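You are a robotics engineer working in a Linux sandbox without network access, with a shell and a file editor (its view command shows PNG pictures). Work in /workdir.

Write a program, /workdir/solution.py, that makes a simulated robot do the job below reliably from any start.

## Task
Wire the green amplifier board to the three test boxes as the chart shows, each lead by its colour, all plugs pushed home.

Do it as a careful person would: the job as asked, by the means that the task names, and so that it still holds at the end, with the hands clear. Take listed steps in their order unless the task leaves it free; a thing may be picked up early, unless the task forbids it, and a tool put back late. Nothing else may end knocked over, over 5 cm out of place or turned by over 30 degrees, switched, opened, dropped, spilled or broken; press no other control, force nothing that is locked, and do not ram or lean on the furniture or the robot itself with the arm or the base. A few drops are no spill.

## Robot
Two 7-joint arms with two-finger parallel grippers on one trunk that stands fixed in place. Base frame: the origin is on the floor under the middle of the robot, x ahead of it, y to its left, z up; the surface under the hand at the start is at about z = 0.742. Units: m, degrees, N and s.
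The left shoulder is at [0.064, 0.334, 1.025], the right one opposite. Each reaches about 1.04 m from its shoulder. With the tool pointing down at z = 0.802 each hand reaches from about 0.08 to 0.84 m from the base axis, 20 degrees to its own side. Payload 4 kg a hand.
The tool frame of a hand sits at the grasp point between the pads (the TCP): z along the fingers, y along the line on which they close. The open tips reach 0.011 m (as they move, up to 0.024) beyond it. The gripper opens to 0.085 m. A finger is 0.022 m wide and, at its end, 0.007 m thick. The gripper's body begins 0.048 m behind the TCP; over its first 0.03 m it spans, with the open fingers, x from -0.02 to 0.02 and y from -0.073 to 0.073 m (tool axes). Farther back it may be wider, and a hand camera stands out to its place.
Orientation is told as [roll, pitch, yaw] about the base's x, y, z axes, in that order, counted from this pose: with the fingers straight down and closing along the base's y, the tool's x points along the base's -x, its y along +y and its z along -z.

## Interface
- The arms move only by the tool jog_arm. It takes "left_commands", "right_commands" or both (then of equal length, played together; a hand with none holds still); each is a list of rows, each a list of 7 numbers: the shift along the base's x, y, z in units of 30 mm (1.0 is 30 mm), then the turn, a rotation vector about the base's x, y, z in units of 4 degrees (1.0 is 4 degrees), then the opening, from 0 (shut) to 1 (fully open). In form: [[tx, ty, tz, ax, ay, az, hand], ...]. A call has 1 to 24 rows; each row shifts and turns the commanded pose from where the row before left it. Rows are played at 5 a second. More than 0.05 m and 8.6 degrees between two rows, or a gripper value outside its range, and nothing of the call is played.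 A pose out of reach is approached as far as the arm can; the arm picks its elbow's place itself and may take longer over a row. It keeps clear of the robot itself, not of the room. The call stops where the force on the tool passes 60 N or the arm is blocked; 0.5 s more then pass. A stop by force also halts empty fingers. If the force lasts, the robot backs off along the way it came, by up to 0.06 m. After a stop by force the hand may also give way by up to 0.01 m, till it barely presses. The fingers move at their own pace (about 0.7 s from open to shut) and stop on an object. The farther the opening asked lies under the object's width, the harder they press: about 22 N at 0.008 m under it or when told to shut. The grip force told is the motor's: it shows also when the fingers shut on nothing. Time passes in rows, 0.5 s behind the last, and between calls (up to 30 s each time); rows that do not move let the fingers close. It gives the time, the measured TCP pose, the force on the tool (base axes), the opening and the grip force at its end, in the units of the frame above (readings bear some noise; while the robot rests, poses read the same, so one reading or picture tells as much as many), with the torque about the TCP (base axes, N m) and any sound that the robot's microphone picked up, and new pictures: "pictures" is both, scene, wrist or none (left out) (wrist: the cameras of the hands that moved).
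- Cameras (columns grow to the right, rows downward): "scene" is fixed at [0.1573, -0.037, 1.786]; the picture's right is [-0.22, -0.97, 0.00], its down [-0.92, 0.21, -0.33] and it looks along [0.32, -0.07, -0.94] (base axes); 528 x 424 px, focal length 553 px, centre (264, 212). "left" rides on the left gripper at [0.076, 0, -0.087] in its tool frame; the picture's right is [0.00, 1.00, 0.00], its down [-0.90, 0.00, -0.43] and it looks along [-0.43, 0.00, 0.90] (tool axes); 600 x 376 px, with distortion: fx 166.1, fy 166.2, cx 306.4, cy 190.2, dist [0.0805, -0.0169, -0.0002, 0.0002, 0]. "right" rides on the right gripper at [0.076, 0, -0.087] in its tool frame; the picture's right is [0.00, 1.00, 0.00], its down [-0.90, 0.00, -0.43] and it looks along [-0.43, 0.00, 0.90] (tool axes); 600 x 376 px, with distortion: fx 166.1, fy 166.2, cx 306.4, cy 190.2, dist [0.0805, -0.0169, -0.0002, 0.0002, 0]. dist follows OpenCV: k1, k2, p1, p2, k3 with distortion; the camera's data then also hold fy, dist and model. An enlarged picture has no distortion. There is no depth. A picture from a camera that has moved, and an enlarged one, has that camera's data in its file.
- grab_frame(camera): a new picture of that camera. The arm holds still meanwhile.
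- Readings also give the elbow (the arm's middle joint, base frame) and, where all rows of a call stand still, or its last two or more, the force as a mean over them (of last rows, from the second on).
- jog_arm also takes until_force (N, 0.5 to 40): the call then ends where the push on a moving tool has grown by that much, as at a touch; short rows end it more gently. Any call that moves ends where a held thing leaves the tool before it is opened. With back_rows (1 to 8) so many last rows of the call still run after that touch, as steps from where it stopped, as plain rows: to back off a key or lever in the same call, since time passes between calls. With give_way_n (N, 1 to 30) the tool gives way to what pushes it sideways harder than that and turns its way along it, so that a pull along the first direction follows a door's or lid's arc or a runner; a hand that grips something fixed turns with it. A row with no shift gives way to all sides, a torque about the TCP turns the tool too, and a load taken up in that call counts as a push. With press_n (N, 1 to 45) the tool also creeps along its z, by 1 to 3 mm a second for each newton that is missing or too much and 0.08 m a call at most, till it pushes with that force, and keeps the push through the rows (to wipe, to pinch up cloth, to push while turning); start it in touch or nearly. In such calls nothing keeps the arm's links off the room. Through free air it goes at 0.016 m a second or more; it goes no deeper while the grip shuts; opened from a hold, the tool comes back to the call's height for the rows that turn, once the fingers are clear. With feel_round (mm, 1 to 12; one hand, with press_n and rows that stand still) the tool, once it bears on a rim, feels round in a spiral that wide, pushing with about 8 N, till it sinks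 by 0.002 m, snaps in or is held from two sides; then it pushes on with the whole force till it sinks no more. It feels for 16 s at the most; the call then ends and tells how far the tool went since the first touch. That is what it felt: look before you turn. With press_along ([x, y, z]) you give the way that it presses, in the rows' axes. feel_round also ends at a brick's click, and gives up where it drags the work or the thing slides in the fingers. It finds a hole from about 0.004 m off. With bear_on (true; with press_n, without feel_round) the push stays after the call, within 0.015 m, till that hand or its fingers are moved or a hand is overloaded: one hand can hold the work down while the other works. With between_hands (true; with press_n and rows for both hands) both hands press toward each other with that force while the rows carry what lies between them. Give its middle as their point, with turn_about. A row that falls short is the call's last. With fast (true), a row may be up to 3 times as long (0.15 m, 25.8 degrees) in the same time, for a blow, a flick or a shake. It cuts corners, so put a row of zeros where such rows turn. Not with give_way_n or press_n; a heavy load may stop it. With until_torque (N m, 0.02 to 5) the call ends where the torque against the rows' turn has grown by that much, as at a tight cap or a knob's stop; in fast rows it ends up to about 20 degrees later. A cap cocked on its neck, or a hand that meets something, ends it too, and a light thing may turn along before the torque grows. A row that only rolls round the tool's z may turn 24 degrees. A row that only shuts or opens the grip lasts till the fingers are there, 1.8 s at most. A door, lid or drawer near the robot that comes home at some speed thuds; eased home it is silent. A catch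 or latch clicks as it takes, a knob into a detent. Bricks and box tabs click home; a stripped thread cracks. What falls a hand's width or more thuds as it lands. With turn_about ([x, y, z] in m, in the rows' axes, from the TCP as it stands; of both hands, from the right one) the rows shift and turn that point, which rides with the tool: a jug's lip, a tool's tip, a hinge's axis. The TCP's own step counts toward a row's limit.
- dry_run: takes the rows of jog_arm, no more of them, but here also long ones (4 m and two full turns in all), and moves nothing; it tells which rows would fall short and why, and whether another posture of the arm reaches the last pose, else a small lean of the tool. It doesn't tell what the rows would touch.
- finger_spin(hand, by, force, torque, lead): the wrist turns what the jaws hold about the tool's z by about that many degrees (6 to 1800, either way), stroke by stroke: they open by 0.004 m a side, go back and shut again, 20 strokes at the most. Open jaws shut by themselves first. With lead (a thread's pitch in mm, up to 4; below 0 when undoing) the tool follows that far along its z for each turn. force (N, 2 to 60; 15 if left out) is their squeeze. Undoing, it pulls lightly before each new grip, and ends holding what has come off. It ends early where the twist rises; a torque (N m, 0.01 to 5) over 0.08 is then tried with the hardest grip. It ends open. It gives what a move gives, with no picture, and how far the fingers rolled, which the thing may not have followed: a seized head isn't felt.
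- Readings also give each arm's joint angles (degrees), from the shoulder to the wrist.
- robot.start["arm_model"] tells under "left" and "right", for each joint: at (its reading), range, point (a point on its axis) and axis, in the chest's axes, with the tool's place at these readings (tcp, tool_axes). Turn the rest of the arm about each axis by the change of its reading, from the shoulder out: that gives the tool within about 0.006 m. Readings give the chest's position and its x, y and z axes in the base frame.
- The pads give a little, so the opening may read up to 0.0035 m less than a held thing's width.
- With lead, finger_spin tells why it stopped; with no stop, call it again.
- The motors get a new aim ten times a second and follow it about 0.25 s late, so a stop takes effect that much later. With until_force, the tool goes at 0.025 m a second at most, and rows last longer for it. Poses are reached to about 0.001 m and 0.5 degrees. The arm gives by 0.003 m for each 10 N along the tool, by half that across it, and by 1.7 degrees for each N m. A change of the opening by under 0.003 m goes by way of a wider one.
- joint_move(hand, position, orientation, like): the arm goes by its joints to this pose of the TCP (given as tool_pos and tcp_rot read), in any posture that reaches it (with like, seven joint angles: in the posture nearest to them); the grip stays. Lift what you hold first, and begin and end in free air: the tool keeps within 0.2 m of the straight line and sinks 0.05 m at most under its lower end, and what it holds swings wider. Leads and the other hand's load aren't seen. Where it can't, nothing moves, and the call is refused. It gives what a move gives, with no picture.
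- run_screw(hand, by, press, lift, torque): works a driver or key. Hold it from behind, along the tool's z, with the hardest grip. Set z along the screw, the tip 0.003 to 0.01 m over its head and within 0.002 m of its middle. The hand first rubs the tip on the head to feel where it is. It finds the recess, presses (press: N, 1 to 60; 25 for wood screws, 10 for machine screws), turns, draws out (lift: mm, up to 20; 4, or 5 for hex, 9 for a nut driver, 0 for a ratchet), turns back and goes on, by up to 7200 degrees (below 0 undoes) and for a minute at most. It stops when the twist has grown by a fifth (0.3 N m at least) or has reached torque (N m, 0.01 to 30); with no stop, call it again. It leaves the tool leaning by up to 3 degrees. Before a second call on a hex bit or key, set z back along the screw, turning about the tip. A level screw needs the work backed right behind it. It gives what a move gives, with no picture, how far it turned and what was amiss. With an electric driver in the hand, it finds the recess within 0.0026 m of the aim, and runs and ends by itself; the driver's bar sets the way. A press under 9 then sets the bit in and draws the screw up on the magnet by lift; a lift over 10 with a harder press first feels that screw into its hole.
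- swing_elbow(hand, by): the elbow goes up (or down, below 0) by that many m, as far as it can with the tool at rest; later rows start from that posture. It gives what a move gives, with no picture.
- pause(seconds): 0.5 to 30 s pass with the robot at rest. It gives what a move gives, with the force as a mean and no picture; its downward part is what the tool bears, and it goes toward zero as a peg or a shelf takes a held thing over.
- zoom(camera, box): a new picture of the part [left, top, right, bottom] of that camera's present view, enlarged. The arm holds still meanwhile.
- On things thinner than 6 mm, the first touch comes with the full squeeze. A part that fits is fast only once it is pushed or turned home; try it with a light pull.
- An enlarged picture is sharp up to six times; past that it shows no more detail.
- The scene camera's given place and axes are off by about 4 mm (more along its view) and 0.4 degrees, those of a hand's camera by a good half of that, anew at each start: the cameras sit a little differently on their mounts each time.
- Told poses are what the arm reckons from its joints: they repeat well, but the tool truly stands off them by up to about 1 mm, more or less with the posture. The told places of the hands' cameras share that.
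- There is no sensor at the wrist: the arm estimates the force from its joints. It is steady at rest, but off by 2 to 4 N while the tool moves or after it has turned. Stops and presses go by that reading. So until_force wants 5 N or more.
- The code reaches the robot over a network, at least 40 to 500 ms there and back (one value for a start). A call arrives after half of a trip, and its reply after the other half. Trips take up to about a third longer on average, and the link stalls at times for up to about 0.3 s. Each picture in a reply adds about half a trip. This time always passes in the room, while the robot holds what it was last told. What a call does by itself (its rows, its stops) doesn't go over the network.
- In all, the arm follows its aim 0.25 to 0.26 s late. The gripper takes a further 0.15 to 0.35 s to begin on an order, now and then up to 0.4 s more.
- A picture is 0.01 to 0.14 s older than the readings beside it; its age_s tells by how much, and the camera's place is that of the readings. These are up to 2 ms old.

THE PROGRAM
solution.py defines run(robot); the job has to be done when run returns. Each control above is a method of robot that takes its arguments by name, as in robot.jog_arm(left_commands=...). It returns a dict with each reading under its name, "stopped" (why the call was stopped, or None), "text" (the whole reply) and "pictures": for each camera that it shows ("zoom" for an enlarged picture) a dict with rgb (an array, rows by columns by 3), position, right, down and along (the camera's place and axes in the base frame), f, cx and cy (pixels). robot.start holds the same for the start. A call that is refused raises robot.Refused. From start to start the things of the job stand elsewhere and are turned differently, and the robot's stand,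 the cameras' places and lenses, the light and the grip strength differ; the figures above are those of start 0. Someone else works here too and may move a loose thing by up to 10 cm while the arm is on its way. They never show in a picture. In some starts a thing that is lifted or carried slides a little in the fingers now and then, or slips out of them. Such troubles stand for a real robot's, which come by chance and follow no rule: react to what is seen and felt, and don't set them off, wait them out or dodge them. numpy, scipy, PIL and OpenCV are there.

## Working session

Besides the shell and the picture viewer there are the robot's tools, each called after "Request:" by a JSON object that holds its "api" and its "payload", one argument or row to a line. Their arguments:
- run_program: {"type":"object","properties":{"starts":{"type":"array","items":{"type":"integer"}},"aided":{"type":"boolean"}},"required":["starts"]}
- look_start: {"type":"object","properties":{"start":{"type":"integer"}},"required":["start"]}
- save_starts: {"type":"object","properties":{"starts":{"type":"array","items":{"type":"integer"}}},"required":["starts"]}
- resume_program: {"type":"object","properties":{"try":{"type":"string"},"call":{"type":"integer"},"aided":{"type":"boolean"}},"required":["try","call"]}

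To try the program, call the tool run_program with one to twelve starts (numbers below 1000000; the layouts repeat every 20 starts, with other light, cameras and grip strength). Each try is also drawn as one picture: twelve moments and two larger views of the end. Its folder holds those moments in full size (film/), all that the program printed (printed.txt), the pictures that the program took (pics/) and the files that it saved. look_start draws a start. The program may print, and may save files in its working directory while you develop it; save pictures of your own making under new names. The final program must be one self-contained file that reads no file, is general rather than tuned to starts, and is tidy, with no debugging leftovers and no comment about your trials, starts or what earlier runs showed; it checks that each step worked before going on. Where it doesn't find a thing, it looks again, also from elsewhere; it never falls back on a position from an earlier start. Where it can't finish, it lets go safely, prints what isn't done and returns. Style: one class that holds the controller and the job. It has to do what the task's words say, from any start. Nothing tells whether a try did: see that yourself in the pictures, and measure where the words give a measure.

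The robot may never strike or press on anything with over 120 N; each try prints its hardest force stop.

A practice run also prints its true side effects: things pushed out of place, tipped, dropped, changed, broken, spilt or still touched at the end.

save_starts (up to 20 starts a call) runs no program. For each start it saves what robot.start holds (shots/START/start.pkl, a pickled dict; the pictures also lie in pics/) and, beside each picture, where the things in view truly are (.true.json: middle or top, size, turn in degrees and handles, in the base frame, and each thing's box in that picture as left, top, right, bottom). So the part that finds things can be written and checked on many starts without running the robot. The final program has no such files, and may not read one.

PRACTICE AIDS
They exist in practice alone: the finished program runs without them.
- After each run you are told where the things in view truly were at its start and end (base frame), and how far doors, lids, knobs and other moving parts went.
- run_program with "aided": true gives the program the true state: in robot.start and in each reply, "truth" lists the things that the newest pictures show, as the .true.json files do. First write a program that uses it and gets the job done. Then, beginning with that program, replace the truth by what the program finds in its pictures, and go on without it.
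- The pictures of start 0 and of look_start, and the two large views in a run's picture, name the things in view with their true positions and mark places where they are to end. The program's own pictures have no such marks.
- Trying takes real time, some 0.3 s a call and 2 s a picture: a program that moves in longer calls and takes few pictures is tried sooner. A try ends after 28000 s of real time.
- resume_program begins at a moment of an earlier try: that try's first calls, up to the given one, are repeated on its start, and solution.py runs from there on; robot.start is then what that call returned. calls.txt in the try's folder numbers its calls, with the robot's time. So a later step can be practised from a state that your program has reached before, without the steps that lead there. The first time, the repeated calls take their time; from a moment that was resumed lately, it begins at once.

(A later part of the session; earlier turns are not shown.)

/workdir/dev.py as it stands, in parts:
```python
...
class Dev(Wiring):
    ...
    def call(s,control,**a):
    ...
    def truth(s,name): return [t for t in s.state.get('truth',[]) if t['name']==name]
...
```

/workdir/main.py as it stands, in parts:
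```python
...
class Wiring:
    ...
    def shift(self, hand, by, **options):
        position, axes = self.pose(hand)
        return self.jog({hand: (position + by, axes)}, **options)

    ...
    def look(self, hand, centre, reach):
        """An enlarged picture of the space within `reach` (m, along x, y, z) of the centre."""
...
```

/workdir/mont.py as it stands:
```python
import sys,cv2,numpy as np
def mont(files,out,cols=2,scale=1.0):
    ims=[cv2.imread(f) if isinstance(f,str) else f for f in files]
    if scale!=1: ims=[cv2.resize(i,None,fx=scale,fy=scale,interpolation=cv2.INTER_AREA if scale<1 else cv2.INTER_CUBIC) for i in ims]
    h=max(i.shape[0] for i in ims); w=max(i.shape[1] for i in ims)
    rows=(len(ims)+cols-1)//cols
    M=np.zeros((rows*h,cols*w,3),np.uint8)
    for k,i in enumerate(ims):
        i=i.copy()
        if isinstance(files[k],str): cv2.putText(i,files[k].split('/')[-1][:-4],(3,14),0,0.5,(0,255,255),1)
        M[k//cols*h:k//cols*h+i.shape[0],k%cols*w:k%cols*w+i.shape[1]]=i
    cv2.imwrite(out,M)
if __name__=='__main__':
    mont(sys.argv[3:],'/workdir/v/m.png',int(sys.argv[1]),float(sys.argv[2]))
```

```bash
cd /workdir; cd runs/007*; cut -c1-190 printed.txt | grep -v "pic p.*_t "; ls *.png | grep -v _t.png | tr '\n' ' '
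```

```text
  [1] t0.9 jog_arm r [0.4406, -0.3002, 1.1202] [-0.1, -0.2, 0.0] F [1.5, 1.1, -0.4] gap 0.0851 q [-42, 19, -66, 81, 18, 90, 158] 
  [2] t16.4 joint_move r [0.3804, -0.2697, 1.2201] [-0.1, -9.7, 55.2] F [4.1, 2.1, 1.4] gap 0.0851 q [6, -2, 3, 77, -8, 98, -130] 
  [3] t18.9 jog_arm l [0.4419, 0.1503, 0.8266] [0.1, 0.0, 10.8] F [-0.9, -0.8, 1.1] gap 0.0297 q [15, 34, -15, 108, 13, 40, 132] 
  [4] t20.5 jog_arm l [0.4422, 0.1516, 0.7676] [0.0, 0.1, 11.2] F [-1.1, -0.5, 1.5] gap 0.0297 q [16, 40, -13, 111, 16, 31, 129] 
  [5] t22.0 jog_arm l [0.4421, 0.1517, 0.768] [0.0, 0.0, 11.1] F [-1.3, -0.8, 1.1] gap 0.0119 q [16, 40, -13, 111, 16, 31, 129] 
  [6] t26.2 jog_arm l [0.4422, 0.1512, 1.1681] [0.0, 0.1, 11.2] F [-0.4, -0.2, 0.5] gap 0.0119 q [11, 17, -22, 66, 6, 99, 138] 
   TRUTH [([0.441, 0.151, 1.147], 91, 101.0), ([0.512, 0.164, 0.867], 4, -93.0)]
  [9] t35.8 joint_move r [0.4619, 0.0931, 0.8887] [-0.1, -35.1, 54.9] F [3.2, 3.7, -0.1] gap 0.0851 q [75, 37, 47, 112, -89, 33, -91] 
True
  [10] pic p002_dang right
  [11] t38.4 jog_arm r [0.5085, 0.1581, 0.8875] [-0.1, -34.8, 55.3] F [2.9, 1.3, -0.8] gap 0.0422 q [73, 45, 48, 96, -80, 37, -107] 
   TRUTH [([0.441, 0.151, 1.147], 91, 101.0), ([0.512, 0.164, 0.867], 4, -93.0)]
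  [13] pic p004_in right
  [14] t41.6 jog_arm r [0.5083, 0.1581, 0.8876] [0.0, -34.9, 55.3] F [2.7, 2.7, -0.7] gap 0.0119 q [73, 45, 48, 96, -80, 37, -107] 
   TRUTH [([0.441, 0.151, 1.147], 91, 101.0), ([0.513, 0.163, 0.867], 3, -93.0)]
  [16] pic p006_held right
  [17] pic p007_scene scene
  [18] t47.7 jog_arm l [0.4791, 0.0898, 1.0303] [-0.2, -20.1, -0.1] F [-1.0, -1.0, 0.8] gap 0.0119 q [21, 15, -21, 97, 22, 55, 129] 
  [18] t47.7 jog_arm r [0.4797, -0.079, 1.1509] [-0.1, -34.9, 54.8] F [3.9, 2.3, -2.8] gap 0.0119 q [87, 5, 76, 96, -32, 59, -127] 
  [19] pic p008_scene scene
  [20] t49.9 jog_arm l [0.4792, 0.0899, 1.0307] [-0.3, -20.1, -0.1] F [-1.1, -1.2, -0.1] gap 0.0502 q [21, 15, -21, 97, 22, 55, 129] 
  [21] t51.4 jog_arm l [0.4289, 0.141, 1.0507] [-0.4, -20.2, 0.0] F [-1.1, -2.2, -0.6] gap 0.0502 q [15, 4, -21, 105, 16, 55, 136] 
  [22] pic p009_scene scene
   TRUTH [([0.5, -0.049, 0.901], 11, -118.0), ([0.484, -0.074, 1.129], 3, -94.0)]
  [25] t59.3 jog_arm l [0.4144, -0.0478, 0.9227] [0.2, -35.1, 0.2] F [-2.2, -1.6, -0.3] gap 0.0429 q [52, 29, -18, 107, 60, 48, 70] 
True
  [26] pic p011_dang left
  [27] t62.7 jog_arm l [0.4919, -0.0503, 0.9222] [0.3, -35.0, -0.3] F [-1.5, -0.4, -1.4] gap 0.0429 q [45, 33, -17, 99, 60, 46, 80] 
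   TRUTH [([0.5, -0.049, 0.901], 11, -118.0), ([0.484, -0.074, 1.129], 3, -94.0)]
  [29] pic p013_in left
  [30] t65.4 jog_arm l [0.4919, -0.0502, 0.9223] [0.1, -34.6, -0.1] F [-1.5, -0.6, -0.3] gap 0.0116 q [44, 33, -17, 99, 59, 46, 81] 
   TRUTH [([0.501, -0.05, 0.9], 1, -117.0), ([0.484, -0.074, 1.129], 3, -94.0)]
  [32] pic p015_held left
  [33] pic p016_scene scene
  [34] t71.3 jog_arm l [0.6216, -0.0112, 0.9172] [0.3, -35.0, -0.3] F [-1.8, -0.6, -1.1] gap 0.0116 q [31, 40, -18, 87, 58, 41, 97] 
  [34] t71.3 jog_arm r [0.672, -0.1916, 0.9177] [0.3, -34.9, 54.9] F [2.0, 1.7, -1.4] gap 0.0119 q [28, 46, 52, 90, -77, 68, -76] 
  [35] pic p017_scene scene
   TRUTH [([0.63, -0.011, 0.896], 0, -117.0), ([0.676, -0.187, 0.897], 3, -94.0)]
  [37] t74.0 jog_arm r [0.6673, -0.1965, 0.8535] [0.0, -35.1, 55.0] F [2.8, 2.3, -1.2] gap 0.0119 q [27, 51, 48, 94, -84, 64, -67] 
  [38] t75.1 jog_arm r [0.6684, -0.1954, 0.8551] [-0.1, -35.0, 55.1] F [3.8, 2.4, 0.4] gap 0.0119 q [27, 51, 48, 94, -84, 64, -67] 
  [39] t76.2 jog_arm r [0.6669, -0.1961, 0.8538] [-0.1, -35.0, 55.0] F [3.9, 2.5, -0.1] gap 0.0119 q [27, 51, 48, 94, -84, 64, -67] 
   TRUTH [([0.63, -0.011, 0.895], 0, -117.0), ([0.671, -0.191, 0.833], 3, -94.0)]
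tip err [-0.0007  0.0003  0.0075]
  [41] pic p020_above right
  [42] t78.7 jog_arm r [0.667, -0.196, 0.8519] [-0.1, -35.0, 55.1] F [3.0, 2.9, -0.6] gap 0.0119 q [27, 51, 48, 94, -84, 64, -67] 
  [43] t80.2 jog_arm r [0.667, -0.196, 0.8498] [-0.1, -35.0, 55.1] F [2.6, 1.5, -0.6] gap 0.0119 q [27, 51, 48, 94, -84, 64, -66] 
  [44] t81.6 jog_arm r [0.667, -0.1959, 0.8479] [-0.1, -35.0, 55.1] F [2.4, 2.4, 0.1] gap 0.0119 q [26, 51, 48, 94, -85, 64, -66] 
  [45] t83.1 jog_arm r [0.6671, -0.196, 0.8459] [-0.1, -35.0, 55.1] F [3.6, 2.3, 0.4] gap 0.0119 q [26, 52, 48, 95, -85, 64, -66] 
  [46] t84.5 jog_arm r [0.667, -0.1966, 0.8436] [-0.1, -34.9, 55.1] F [3.5, 1.6, 0.4] gap 0.0119 q [26, 52, 48, 95, -85, 63, -66] 
  [47] t86.0 jog_arm r [0.667, -0.1966, 0.8422] [-0.3, -34.9, 55.2] F [3.1, -0.7, 1.2] gap 0.0119 q [26, 52, 48, 95, -85, 63, -66] 
  [48] t87.4 jog_arm r [0.6669, -0.1966, 0.8417] [-0.3, -35.0, 55.2] F [3.0, 0.9, 2.4] gap 0.0119 q [26, 52, 48, 95, -85, 63, -65] 
  [49] t88.9 jog_arm r [0.6668, -0.1966, 0.8405] [-0.3, -35.0, 55.2] F [2.7, 0.3, 5.3] gap 0.0119 q [26, 52, 47, 95, -86, 63, -65] 
  [50] t90.3 jog_arm r [0.6669, -0.1966, 0.8379] [-0.3, -35.0, 55.2] F [3.4, 0.2, 3.8] gap 0.0119 q [26, 52, 47, 95, -86, 63, -65] 
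  [51] t91.8 jog_arm r [0.6668, -0.1965, 0.8366] [-0.3, -35.1, 55.2] F [2.2, -0.4, 4.8] gap 0.0119 q [27, 53, 48, 95, -87, 64, -64] 
  [52] t93.2 jog_arm r [0.6668, -0.1966, 0.8365] [-0.3, -35.2, 55.2] F [1.2, -1.0, 7.9] gap 0.0119 q [27, 53, 48, 95, -87, 64, -64] 
  [53] t94.7 jog_arm r [0.6669, -0.1968, 0.8359] [-0.3, -35.3, 55.2] F [0.2, -1.1, 9.6] gap 0.0119 q [27, 53, 48, 95, -87, 64, -64] 
  [54] t96.1 jog_arm r [0.6668, -0.1968, 0.8349] [-0.3, -35.3, 55.2] F [-0.3, -0.8, 11.4] gap 0.0119 q [26, 53, 48, 95, -87, 64, -64] 
  [55] t97.6 jog_arm r [0.6667, -0.1971, 0.8342] [-0.3, -35.4, 55.2] F [-0.7, -1.7, 13.2] gap 0.0119 q [26, 53, 48, 95, -87, 64, -64] 
   TRUTH [([0.63, -0.011, 0.896], 0, -117.0), ([0.671, -0.192, 0.813], 3, -94.0)]
tip [-0.0007 -0.0007 -0.0125]
  [57] pic p022_home right
  [58] pic p023_scene scene
  [59] t101.1 jog_arm r [0.6666, -0.197, 0.8341] [-0.4, -35.5, 55.3] F [2.9, 2.0, -0.5] gap 0.0241 q [26, 53, 48, 96, -87, 64, -64] 
   TRUTH [([0.63, -0.011, 0.895], 0, -117.0), ([0.67, -0.193, 0.813], 0, -94.0)]
tip [-0.0017 -0.0017 -0.0125]
  [61] t103.5 jog_arm r [0.6472, -0.2248, 0.8749] [-0.1, -35.1, 55.0] F [3.7, 2.6, -0.6] gap 0.0241 q [25, 47, 50, 98, -82, 66, -65] 
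  [62] pic p025_left right
  [63] t105.5 jog_arm r [0.6468, -0.2236, 0.9747] [0.0, -35.0, 55.0] F [2.8, 3.1, -1.6] gap 0.0241 q [29, 40, 56, 91, -72, 72, -77] 
  [64] pic p026_scene scene
  [65] t109.5 jog_arm r [0.3804, -0.2708, 1.2199] [-0.1, -9.9, 55.2] F [3.2, 0.1, 0.7] gap 0.0241 q [79, -9, 63, 79, 2, 98, -140] 
  [66] t111.8 jog_arm l [0.6026, -0.138, 0.8789] [-0.2, -35.1, 0.0] F [-1.3, -0.4, -0.5] gap 0.0116 q [44, 52, -17, 70, 57, 50, 94] 
  [67] pic p027_scene scene
   TRUTH [([0.611, -0.138, 0.858], 0, -117.0), ([0.67, -0.193, 0.813], 0, -94.0)]
  [69] t114.4 jog_arm l [0.593, -0.1383, 0.8374] [-0.2, -35.1, -0.1] F [-2.3, -0.4, 0.6] gap 0.0116 q [45, 54, -15, 74, 60, 46, 88] 
  [70] t115.5 jog_arm l [0.5935, -0.1374, 0.8364] [-0.2, -35.1, 0.5] F [-2.3, -0.4, 0.2] gap 0.0116 q [45, 54, -15, 73, 60, 46, 87] 
  [71] t116.5 jog_arm l [0.594, -0.1383, 0.8372] [0.4, -34.9, -0.3] F [-2.3, -0.6, -0.9] gap 0.0116 q [45, 54, -15, 73, 59, 47, 88] 
   TRUTH [([0.602, -0.138, 0.815], 0, -117.0), ([0.67, -0.193, 0.813], 0, -94.0)]
tip err [-0.0001 -0.      0.0072]
  [73] pic p030_above left
  [74] t119.0 jog_arm l [0.594, -0.1382, 0.835] [0.4, -34.9, -0.3] F [-2.7, 0.1, -0.5] gap 0.0116 q [45, 54, -15, 73, 59, 47, 88] 
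  [75] t120.5 jog_arm l [0.5939, -0.1382, 0.8329] [0.4, -34.9, -0.3] F [-2.3, 0.2, -0.4] gap 0.0116 q [45, 55, -15, 73, 60, 46, 88] 
  [76] t121.9 jog_arm l [0.5942, -0.1379, 0.8308] [0.4, -34.9, -0.4] F [-2.3, -0.8, -0.4] gap 0.0116 q [45, 55, -15, 73, 60, 46, 88] 
  [77] t123.4 jog_arm l [0.5941, -0.1381, 0.8289] [0.4, -34.9, -0.4] F [-2.2, -1.4, -0.8] gap 0.0116 q [45, 55, -14, 73, 60, 46, 88] 
  [78] t124.8 jog_arm l [0.594, -0.1381, 0.8278] [0.4, -34.9, -0.3] F [-2.1, -1.6, 1.8] gap 0.0116 q [45, 55, -14, 73, 60, 46, 87] 
  [79] t126.3 jog_arm l [0.594, -0.1382, 0.8277] [0.4, -35.0, -0.3] F [-2.9, -0.7, 4.7] gap 0.0116 q [45, 55, -14, 73, 60, 46, 87] 
  [80] t127.7 jog_arm l [0.594, -0.1383, 0.8275] [0.4, -35.1, -0.3] F [-3.3, 0.1, 7.3] gap 0.0116 q [46, 55, -14, 73, 60, 46, 87] 
  [81] t129.2 jog_arm l [0.594, -0.1385, 0.8275] [0.5, -35.1, -0.3] F [-4.3, 0.8, 9.8] gap 0.0116 q [46, 55, -14, 73, 60, 46, 87] 
  [82] t130.6 jog_arm l [0.5943, -0.1388, 0.8274] [0.4, -35.2, -0.3] F [-5.3, 0.9, 12.1] gap 0.0116 q [46, 55, -14, 73, 60, 46, 87] 
  [83] t132.1 jog_arm l [0.5943, -0.1389, 0.8273] [0.3, -35.3, -0.2] F [-4.6, 0.5, 12.7] gap 0.0116 q [46, 55, -14, 73, 60, 46, 87] 
  [84] t133.5 jog_arm l [0.5944, -0.1391, 0.8273] [0.3, -35.4, -0.2] F [-5.3, 1.1, 14.9] gap 0.0116 q [46, 55, -14, 73, 60, 46, 87] 
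  [85] t135.0 jog_arm l [0.5948, -0.1391, 0.8273] [0.2, -35.5, -0.2] F [-5.8, 1.4, 17.7] gap 0.0116 q [46, 55, -14, 73, 60, 46, 86] 
  [86] t136.4 jog_arm l [0.5956, -0.1392, 0.8271] [0.0, -35.6, 0.0] F [-5.0, 1.8, 19.4] gap 0.0116 q [46, 55, -14, 73, 61, 45, 86] 
  [87] t137.9 jog_arm l [0.5962, -0.1392, 0.8266] [0.0, -35.8, 0.0] F [-4.5, 2.3, 20.9] gap 0.0116 q [46, 55, -14, 73, 61, 45, 86] 
   TRUTH [([0.605, -0.139, 0.805], 4, -117.0), ([0.67, -0.193, 0.813], 0, -93.0)]
tip [ 0.0029 -0.001  -0.0028]
  [89] pic p032_home left
  [90] pic p033_scene scene
  [91] t141.8 jog_arm l [0.5957, -0.139, 0.8269] [0.0, -35.9, 0.0] F [-1.7, -1.1, -1.0] gap 0.0241 q [46, 55, -13, 74, 61, 45, 86] 
   TRUTH [([0.596, -0.14, 0.805], 5, -106.0), ([0.67, -0.193, 0.813], 0, -93.0)]
tip [-0.0061 -0.002  -0.0028]
  [93] t144.2 jog_arm l [0.5596, -0.1383, 0.858] [0.1, -34.8, -0.1] F [-2.0, -0.8, -0.3] gap 0.0241 q [47, 50, -15, 77, 59, 48, 86] 
  [94] pic p035_left left
  [95] t146.2 jog_arm l [0.5599, -0.1373, 0.958] [0.1, -34.7, 0.0] F [-2.3, -2.1, -0.7] gap 0.0241 q [45, 44, -20, 71, 52, 58, 97] 
  [96] pic p036_scene scene
  [97] t150.0 jog_arm l [0.4491, 0.1999, 1.0798] [-0.1, -10.4, -0.2] F [-0.1, -1.1, 0.6] gap 0.0241 q [-7, 9, -33, 93, 10, 70, 152] 
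  [98] pic p037_scene scene
   TRUTH [([0.611, -0.046, 0.788], 72, -107.0), ([0.67, -0.193, 0.813], 0, -93.0)]
film.png p002_dang.png p004_in.png p006_held.png p007_scene.png p008_scene.png p009_scene.png p011_dang.png p013_in.png p015_held.png p016_scene.png p017_scene.png p020_above.png p022_home.png p023_scene.png p025_left.png p026_scene.png p027_scene.png p030_above.png p032_home.png p033_scene.png p035_left.png p036_scene.png p037_scene.png 
```

```bash
cd /workdir/runs/007*; python3 ../../mont.py 4 0.8 p002* p004*png p006*png p007*png p008*png p009*png p011*png p015*png p016*png p017*png p020*png p022*png p023*png p025*png p026*png p027*png p030*png p032*png p033*png p037*png 2>/dev/null || python3 ../../mont.py 4 0.8 p002*png p004*png p006*png p007*png p008*png p009*png p011*png p015*png p016*png p017*png p020*png p022*png p023*png p025*png p026*png p027*png p030*png p032*png p033*png p037*png; ls -l --time-style=full-iso p0*png | awk '{print $7,$9}' | cut -c1-8,19- | tr '\n' ' '
```

```text
06:24:56 p001_t.png 06:25:02 p002_dang.png 06:25:04 p003_t.png 06:25:05 p004_in.png 06:25:08 p005_t.png 06:25:09 p006_held.png 06:25:10 p007_scene.png 06:25:19 p008_scene.png 06:25:24 p009_scene.png 06:25:31 p010_t.png 06:25:36 p011_dang.png 06:25:41 p012_t.png 06:25:42 p013_in.png 06:25:45 p014_t.png 06:25:46 p015_held.png 06:25:47 p016_scene.png 06:25:57 p017_scene.png 06:25:58 p018_t.png 06:26:07 p019_t.png 06:26:08 p020_above.png 06:26:45 p021_t.png 06:26:46 p022_home.png 06:26:47 p023_scene.png 06:26:51 p024_t.png 06:26:54 p025_left.png 06:26:56 p026_scene.png 06:27:06 p027_scene.png 06:27:08 p028_t.png 06:27:15 p029_t.png 06:27:17 p030_above.png 06:28:03 p031_t.png 06:28:06 p032_home.png 06:28:08 p033_scene.png 06:28:14 p034_t.png 06:28:19 p035_left.png 06:28:23 p036_scene.png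 06:28:29 p037_scene.png 06:28:30 p038_t.png 
```

View /workdir/v/m.png

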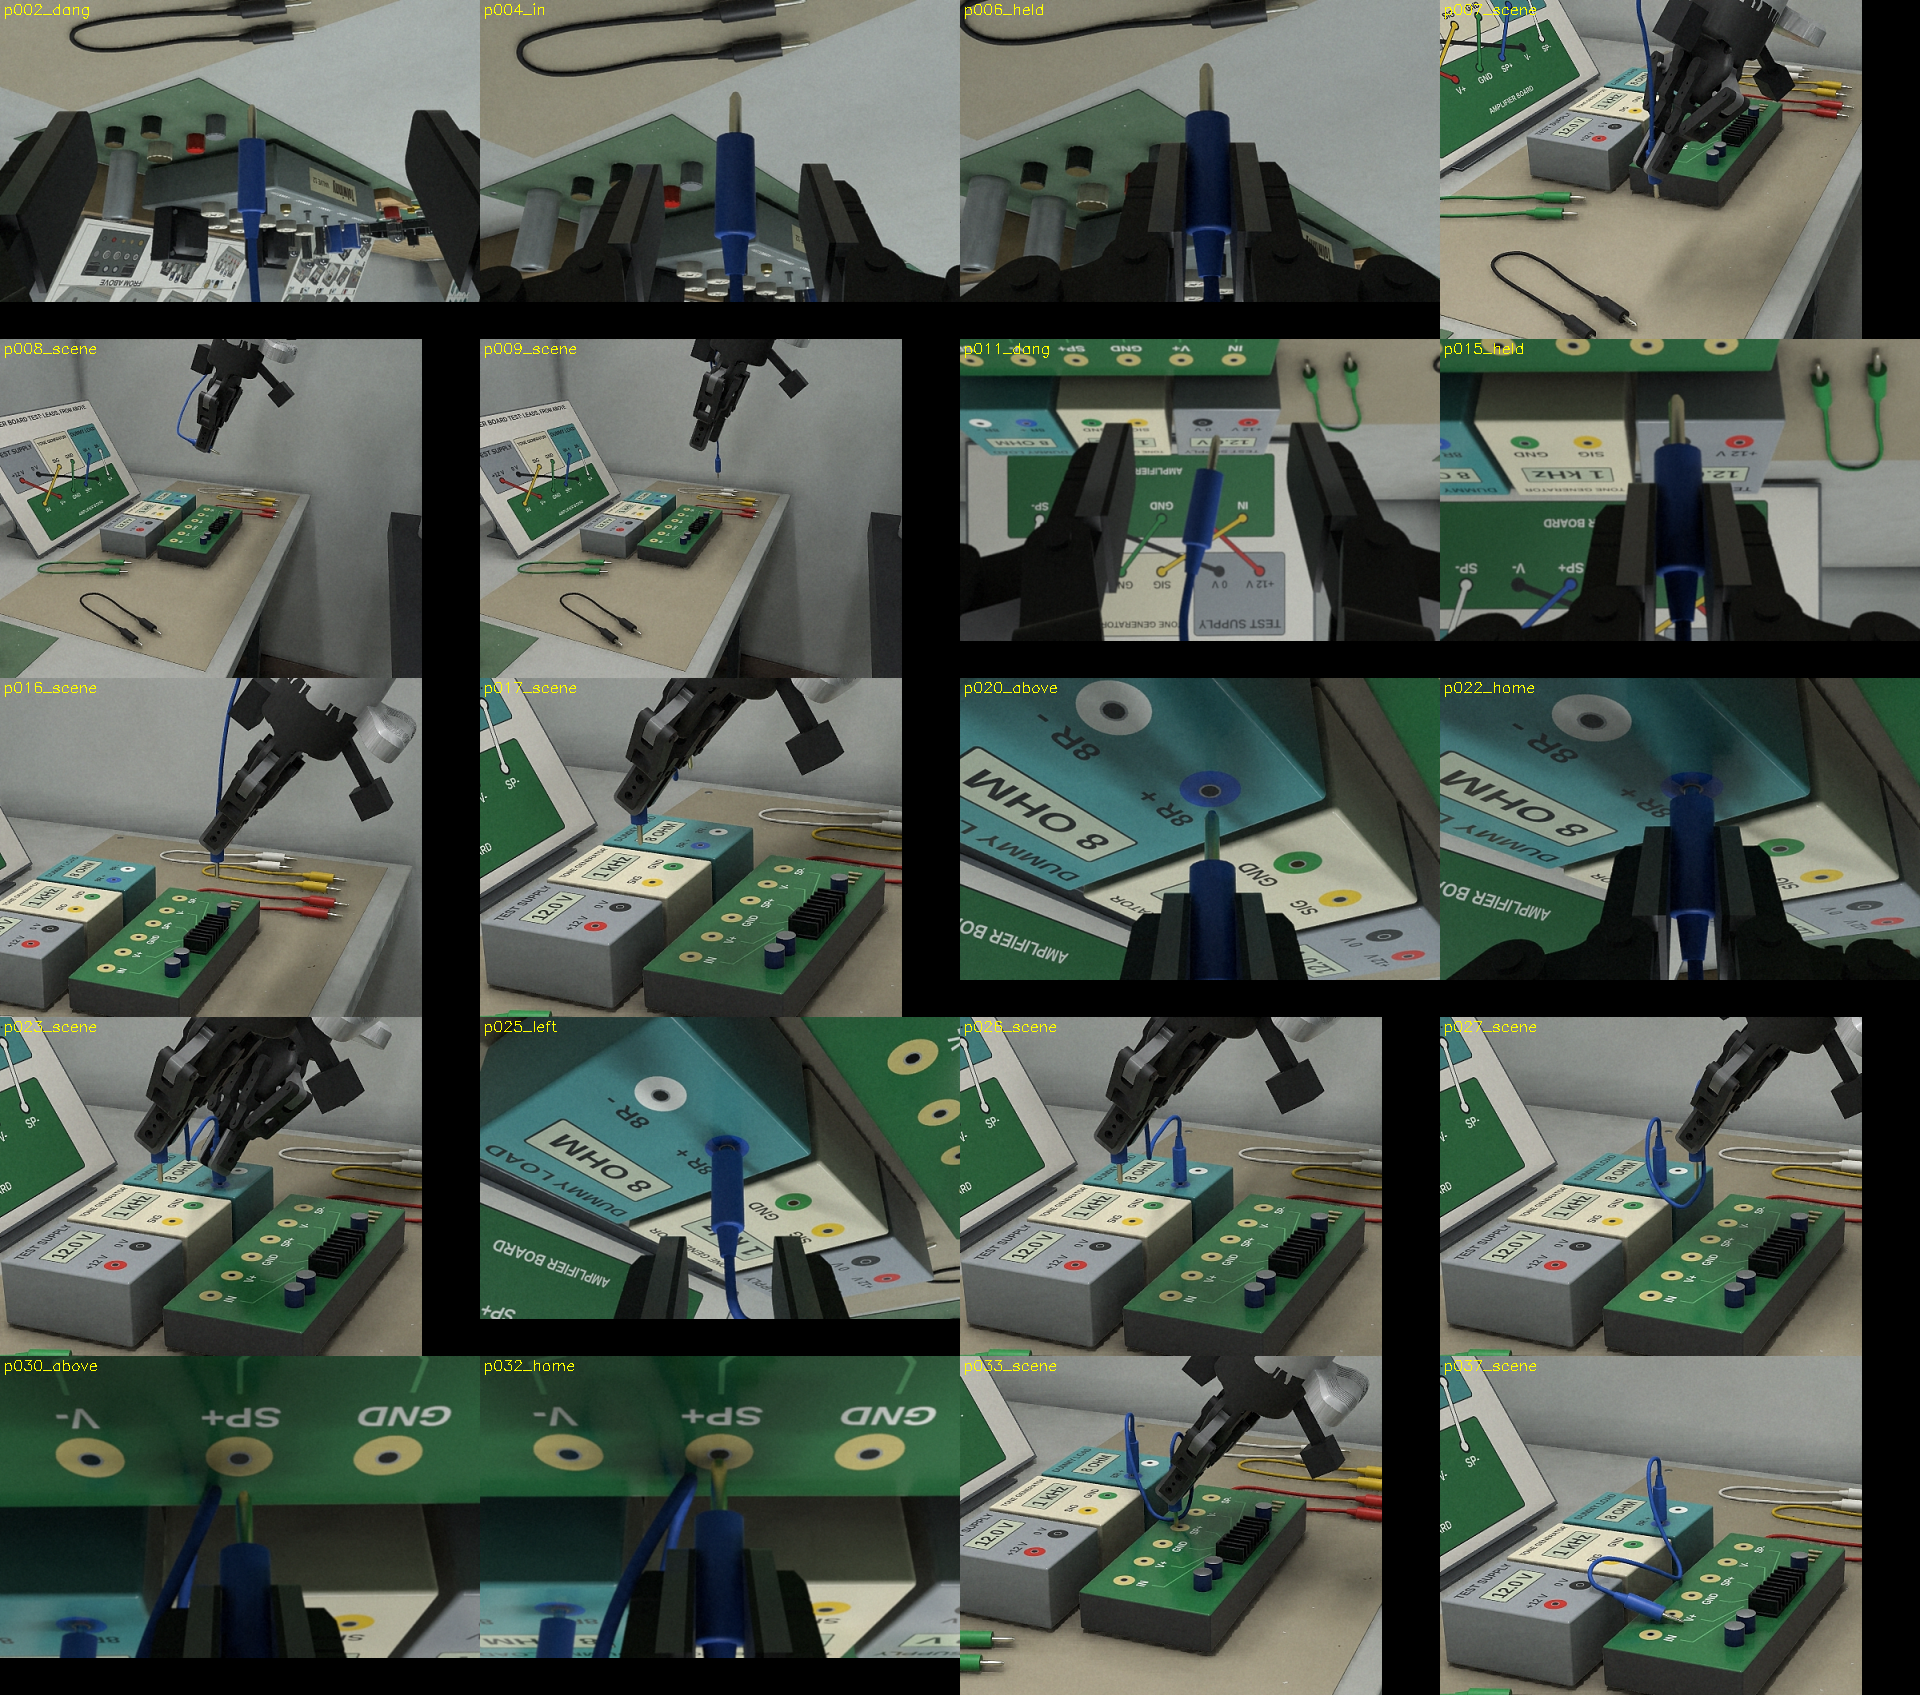

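```bash
cd /workdir; cat > solution.py <<'EOF'
import sys; sys.path.insert(0,'/workdir')
import pickle
from dev import *
def run(robot):
    s0=pickle.load(open('/workdir/shots/1/start.pkl','rb'))
    class P:
        Refused=robot.Refused; start=s0
        def __getattr__(s,k): return getattr(robot,k)
    w=Dev(P()); w.state.update(robot.start); w.opening={'left':0,'right':0}
    S=np.array([0.6717,-0.1913,0.797]); h='right'
    def tr():
        w.tag='t'; w.look(h,S+[0,0,0.015],(0.02,0.02,0.03)); print('   TRUTH',[(t['centre'],t['tilt']) for t in w.truth('blue plug')])
    tr()
    for f in (16,20,25,32):
        r=w.call('jog_arm',right_commands=[[0]*7]*6,press_n=f,press_along=[0,0,-1]); print(r['text'].split('\n')[0][:300], [k for k in r if 'left' not in k and 'right' not in k]); tr()
    for i in range(6):
        w.shift(h,[0,0,0.004],rest=2)
    tr()
    w.shift(h,[0,0,0.008])
    r=w.shift(h,[0,0,-0.035],step=0.004,until_force=20); print(r); tr()
    for i in range(3):
        w.shift(h,[0,-0.004,0],rest=2)
    tr()
EOF
```

```text
(no output)
```

Request:
{"api": "resume_program", "payload": {
  "try": "007_start1",
  "call": 55,
  "aided": true
}}

```text
start 1: the program ran to its end; ended at 127 s after 23 calls; force stops 0; side effects: rig load is still touched; rig blue lead a is still touched; rig blue lead b is still touched; picture: runs/008_start1/film.png
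truly, at the start (base frame, m): red test lead middle [0.557, -0.318, 0.744]; red plug middle [0.461, -0.301, 0.747], turned 91.0 degrees; red plug middle [0.462, -0.337, 0.747], turned 91.0 degrees; black test lead middle [0.625, 0.192, 0.744]; black plug middle [0.544, 0.245, 0.747], turned 67.0 degrees; black plug middle [0.531, 0.212, 0.747], turned 67.0 degrees; yellow test lead middle [0.576, -0.403, 0.744]; yellow plug middle [0.482, -0.383, 0.747], turned 90.0 degrees; yellow plug middle [0.481, -0.419, 0.747], turned 89.0 degrees; green test lead middle [0.772, 0.1, 0.744]; green plug middle [0.677, 0.087, 0.747], turned 108.0 degrees; green plug middle [0.688, 0.053, 0.747], turned 108.0 degrees; blue test lead middle [0.538, 0.152, 0.744]; blue plug middle [0.442, 0.151, 0.747], turned 101.0 degrees; blue plug middle [0.449, 0.115, 0.747], turned 101.0 degrees; white test lead middle [0.653, -0.446, 0.744]
truly, at the end (base frame, m): red test lead middle [0.557, -0.318, 0.744]; red plug middle [0.461, -0.301, 0.747], turned 91.0 degrees; red plug middle [0.462, -0.337, 0.747], turned 91.0 degrees; black test lead middle [0.625, 0.192, 0.744]; black plug middle [0.544, 0.245, 0.747], turned 67.0 degrees; black plug middle [0.531, 0.212, 0.747], turned 67.0 degrees; yellow test lead middle [0.576, -0.403, 0.744]; yellow plug middle [0.482, -0.383, 0.747], turned 90.0 degrees; yellow plug middle [0.481, -0.419, 0.747], turned 89.0 degrees; green test lead middle [0.772, 0.1, 0.744]; green plug middle [0.677, 0.087, 0.747], turned 108.0 degrees; green plug middle [0.688, 0.053, 0.747], turned 108.0 degrees; blue test lead middle [0.647, -0.097, 0.886]; blue plug middle [0.63, -0.011, 0.895], turned -117.0 degrees; blue plug middle [0.668, -0.198, 0.809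], turned -94.0 degrees; white test lead middle [0.653, -0.446, 0.744]
h', 'pictures']
  [7] pic p004_t right
   TRUTH [([0.63, -0.011, 0.896], 0), ([0.671, -0.192, 0.809], 3)]
  [8] t108.0 jog_arm r [0.6675, -0.1963, 0.8239] [-0.2, -35.9, 55.3] F [-8.5, -2.3, 31.9] gap 0.0119 q [26, 54, 47, 95, -89, 63, -62] 
clock: 108.0 ['stopped', 'text', 'clock', 'chest position', 'chest axes', 'truth', 'pictures']
  [9] pic p005_t right
   TRUTH [([0.629, -0.011, 0.896], 0), ([0.67, -0.193, 0.809], 0)]
  [10] t110.0 jog_arm r [0.6674, -0.1962, 0.8239] [-0.4, -35.9, 55.6] F [-3.7, -2.5, 25.1] gap 0.0119 q [25, 54, 46, 96, -88, 63, -62] 
  [11] t111.4 jog_arm r [0.6675, -0.1962, 0.8239] [-0.3, -35.8, 55.5] F [-3.7, -1.4, 19.8] gap 0.0119 q [25, 54, 46, 95, -88, 63, -62] 
  [12] t112.9 jog_arm r [0.6676, -0.1961, 0.8239] [-0.3, -35.6, 55.5] F [-2.2, -1.3, 13.7] gap 0.0119 q [25, 54, 46, 95, -88, 63, -62] 
  [13] t114.3 jog_arm r [0.6676, -0.1961, 0.824] [-0.4, -35.6, 55.6] F [1.4, -0.5, 7.4] gap 0.0119 q [26, 54, 46, 95, -88, 63, -62] 
  [14] t115.8 jog_arm r [0.6678, -0.1959, 0.824] [-0.2, -35.1, 55.1] F [5.1, 2.3, 1.1] gap 0.0119 q [26, 54, 46, 95, -87, 62, -63] 
  [15] t117.2 jog_arm r [0.6676, -0.1958, 0.8241] [-0.2, -34.9, 55.1] F [5.5, 3.0, -3.8] gap 0.0119 q [26, 53, 46, 95, -87, 62, -64] 
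  [16] pic p006_t right
   TRUTH [([0.63, -0.011, 0.895], 0), ([0.67, -0.193, 0.809], 1)]
  [17] t118.8 jog_arm r [0.6658, -0.1953, 0.8343] [0.3, -34.7, 55.0] F [0.3, 2.6, -4.0] gap 0.0119 q [27, 53, 48, 95, -86, 64, -65] 
  [18] t121.2 jog_arm r [0.6656, -0.1954, 0.8242] [0.3, -35.0, 55.1] F [-3.1, -0.6, 0.6] gap 0.0119 q [26, 54, 47, 95, -87, 63, -64] STOP stopped in row 7 (right hand): the force on the tool changed by as much as was asked; the commanded pose now lies on the row's line, as far along as the tool got
stopped in row 7 (right hand): the force on the tool changed by as much as was asked; the commanded pose now lies on the row's line, as far along as the tool got
  [19] pic p007_t right
   TRUTH [([0.63, -0.011, 0.895], 0), ([0.668, -0.192, 0.809], 1)]
  [20] t123.1 jog_arm r [0.6657, -0.1955, 0.8242] [0.4, -35.1, 55.1] F [-3.7, 2.6, -0.6] gap 0.0119 q [26, 54, 46, 95, -87, 63, -64] 
  [21] t124.6 jog_arm r [0.6651, -0.1975, 0.8243] [0.4, -35.3, 55.2] F [-3.2, 5.7, -0.7] gap 0.0119 q [25, 54, 46, 95, -87, 63, -63] 
  [22] t126.0 jog_arm r [0.665, -0.2016, 0.8243] [0.5, -35.3, 55.2] F [-4.6, 4.7, 2.3] gap 0.0119 q [25, 54, 46, 95, -87, 64, -63] 
  [23] pic p008_t right
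   TRUTH [([0.63, -0.011, 0.895], 0), ([0.668, -0.198, 0.809], 1)]
```

```bash
cd /workdir; cd runs/008*; cut -c1-250 printed.txt| head -12; python3 ../../mont.py 3 0.8 p0*png
```

```text
  [1] pic p001_t right
   TRUTH [([0.63, -0.011, 0.896], 0), ([0.671, -0.192, 0.813], 3)]
  [2] t100.2 jog_arm r [0.6666, -0.197, 0.8301] [-0.3, -35.5, 55.2] F [-0.7, -2.4, 13.3] gap 0.0119 q [26, 53, 48, 95, -88, 64, -63] 
clock: 100.2 ['stopped', 'text', 'clock', 'chest position', 'chest axes', 'heard', 'truth', 'pictures']
  [3] pic p002_t right
   TRUTH [([0.63, -0.011, 0.896], 0), ([0.671, -0.192, 0.809], 3)]
  [4] t102.8 jog_arm r [0.6667, -0.1971, 0.83] [-0.3, -35.7, 55.3] F [-3.3, -3.1, 20.3] gap 0.0119 q [26, 53, 47, 96, -88, 64, -63] 
clock: 102.8 ['stopped', 'text', 'clock', 'chest position', 'chest axes', 'truth', 'pictures']
  [5] pic p003_t right
   TRUTH [([0.63, -0.011, 0.896], 0), ([0.671, -0.192, 0.809], 3)]
  [6] t105.4 jog_arm r [0.6667, -0.1972, 0.8299] [-0.3, -35.8, 55.3] F [-6.1, -3.0, 24.5] gap 0.0119 q [26, 53, 47, 96, -88, 64, -63] 
clock: 105.4 ['stopped', 'text', 'clock', 'chest position', 'chest axes', 'truth', 'pictures']
```

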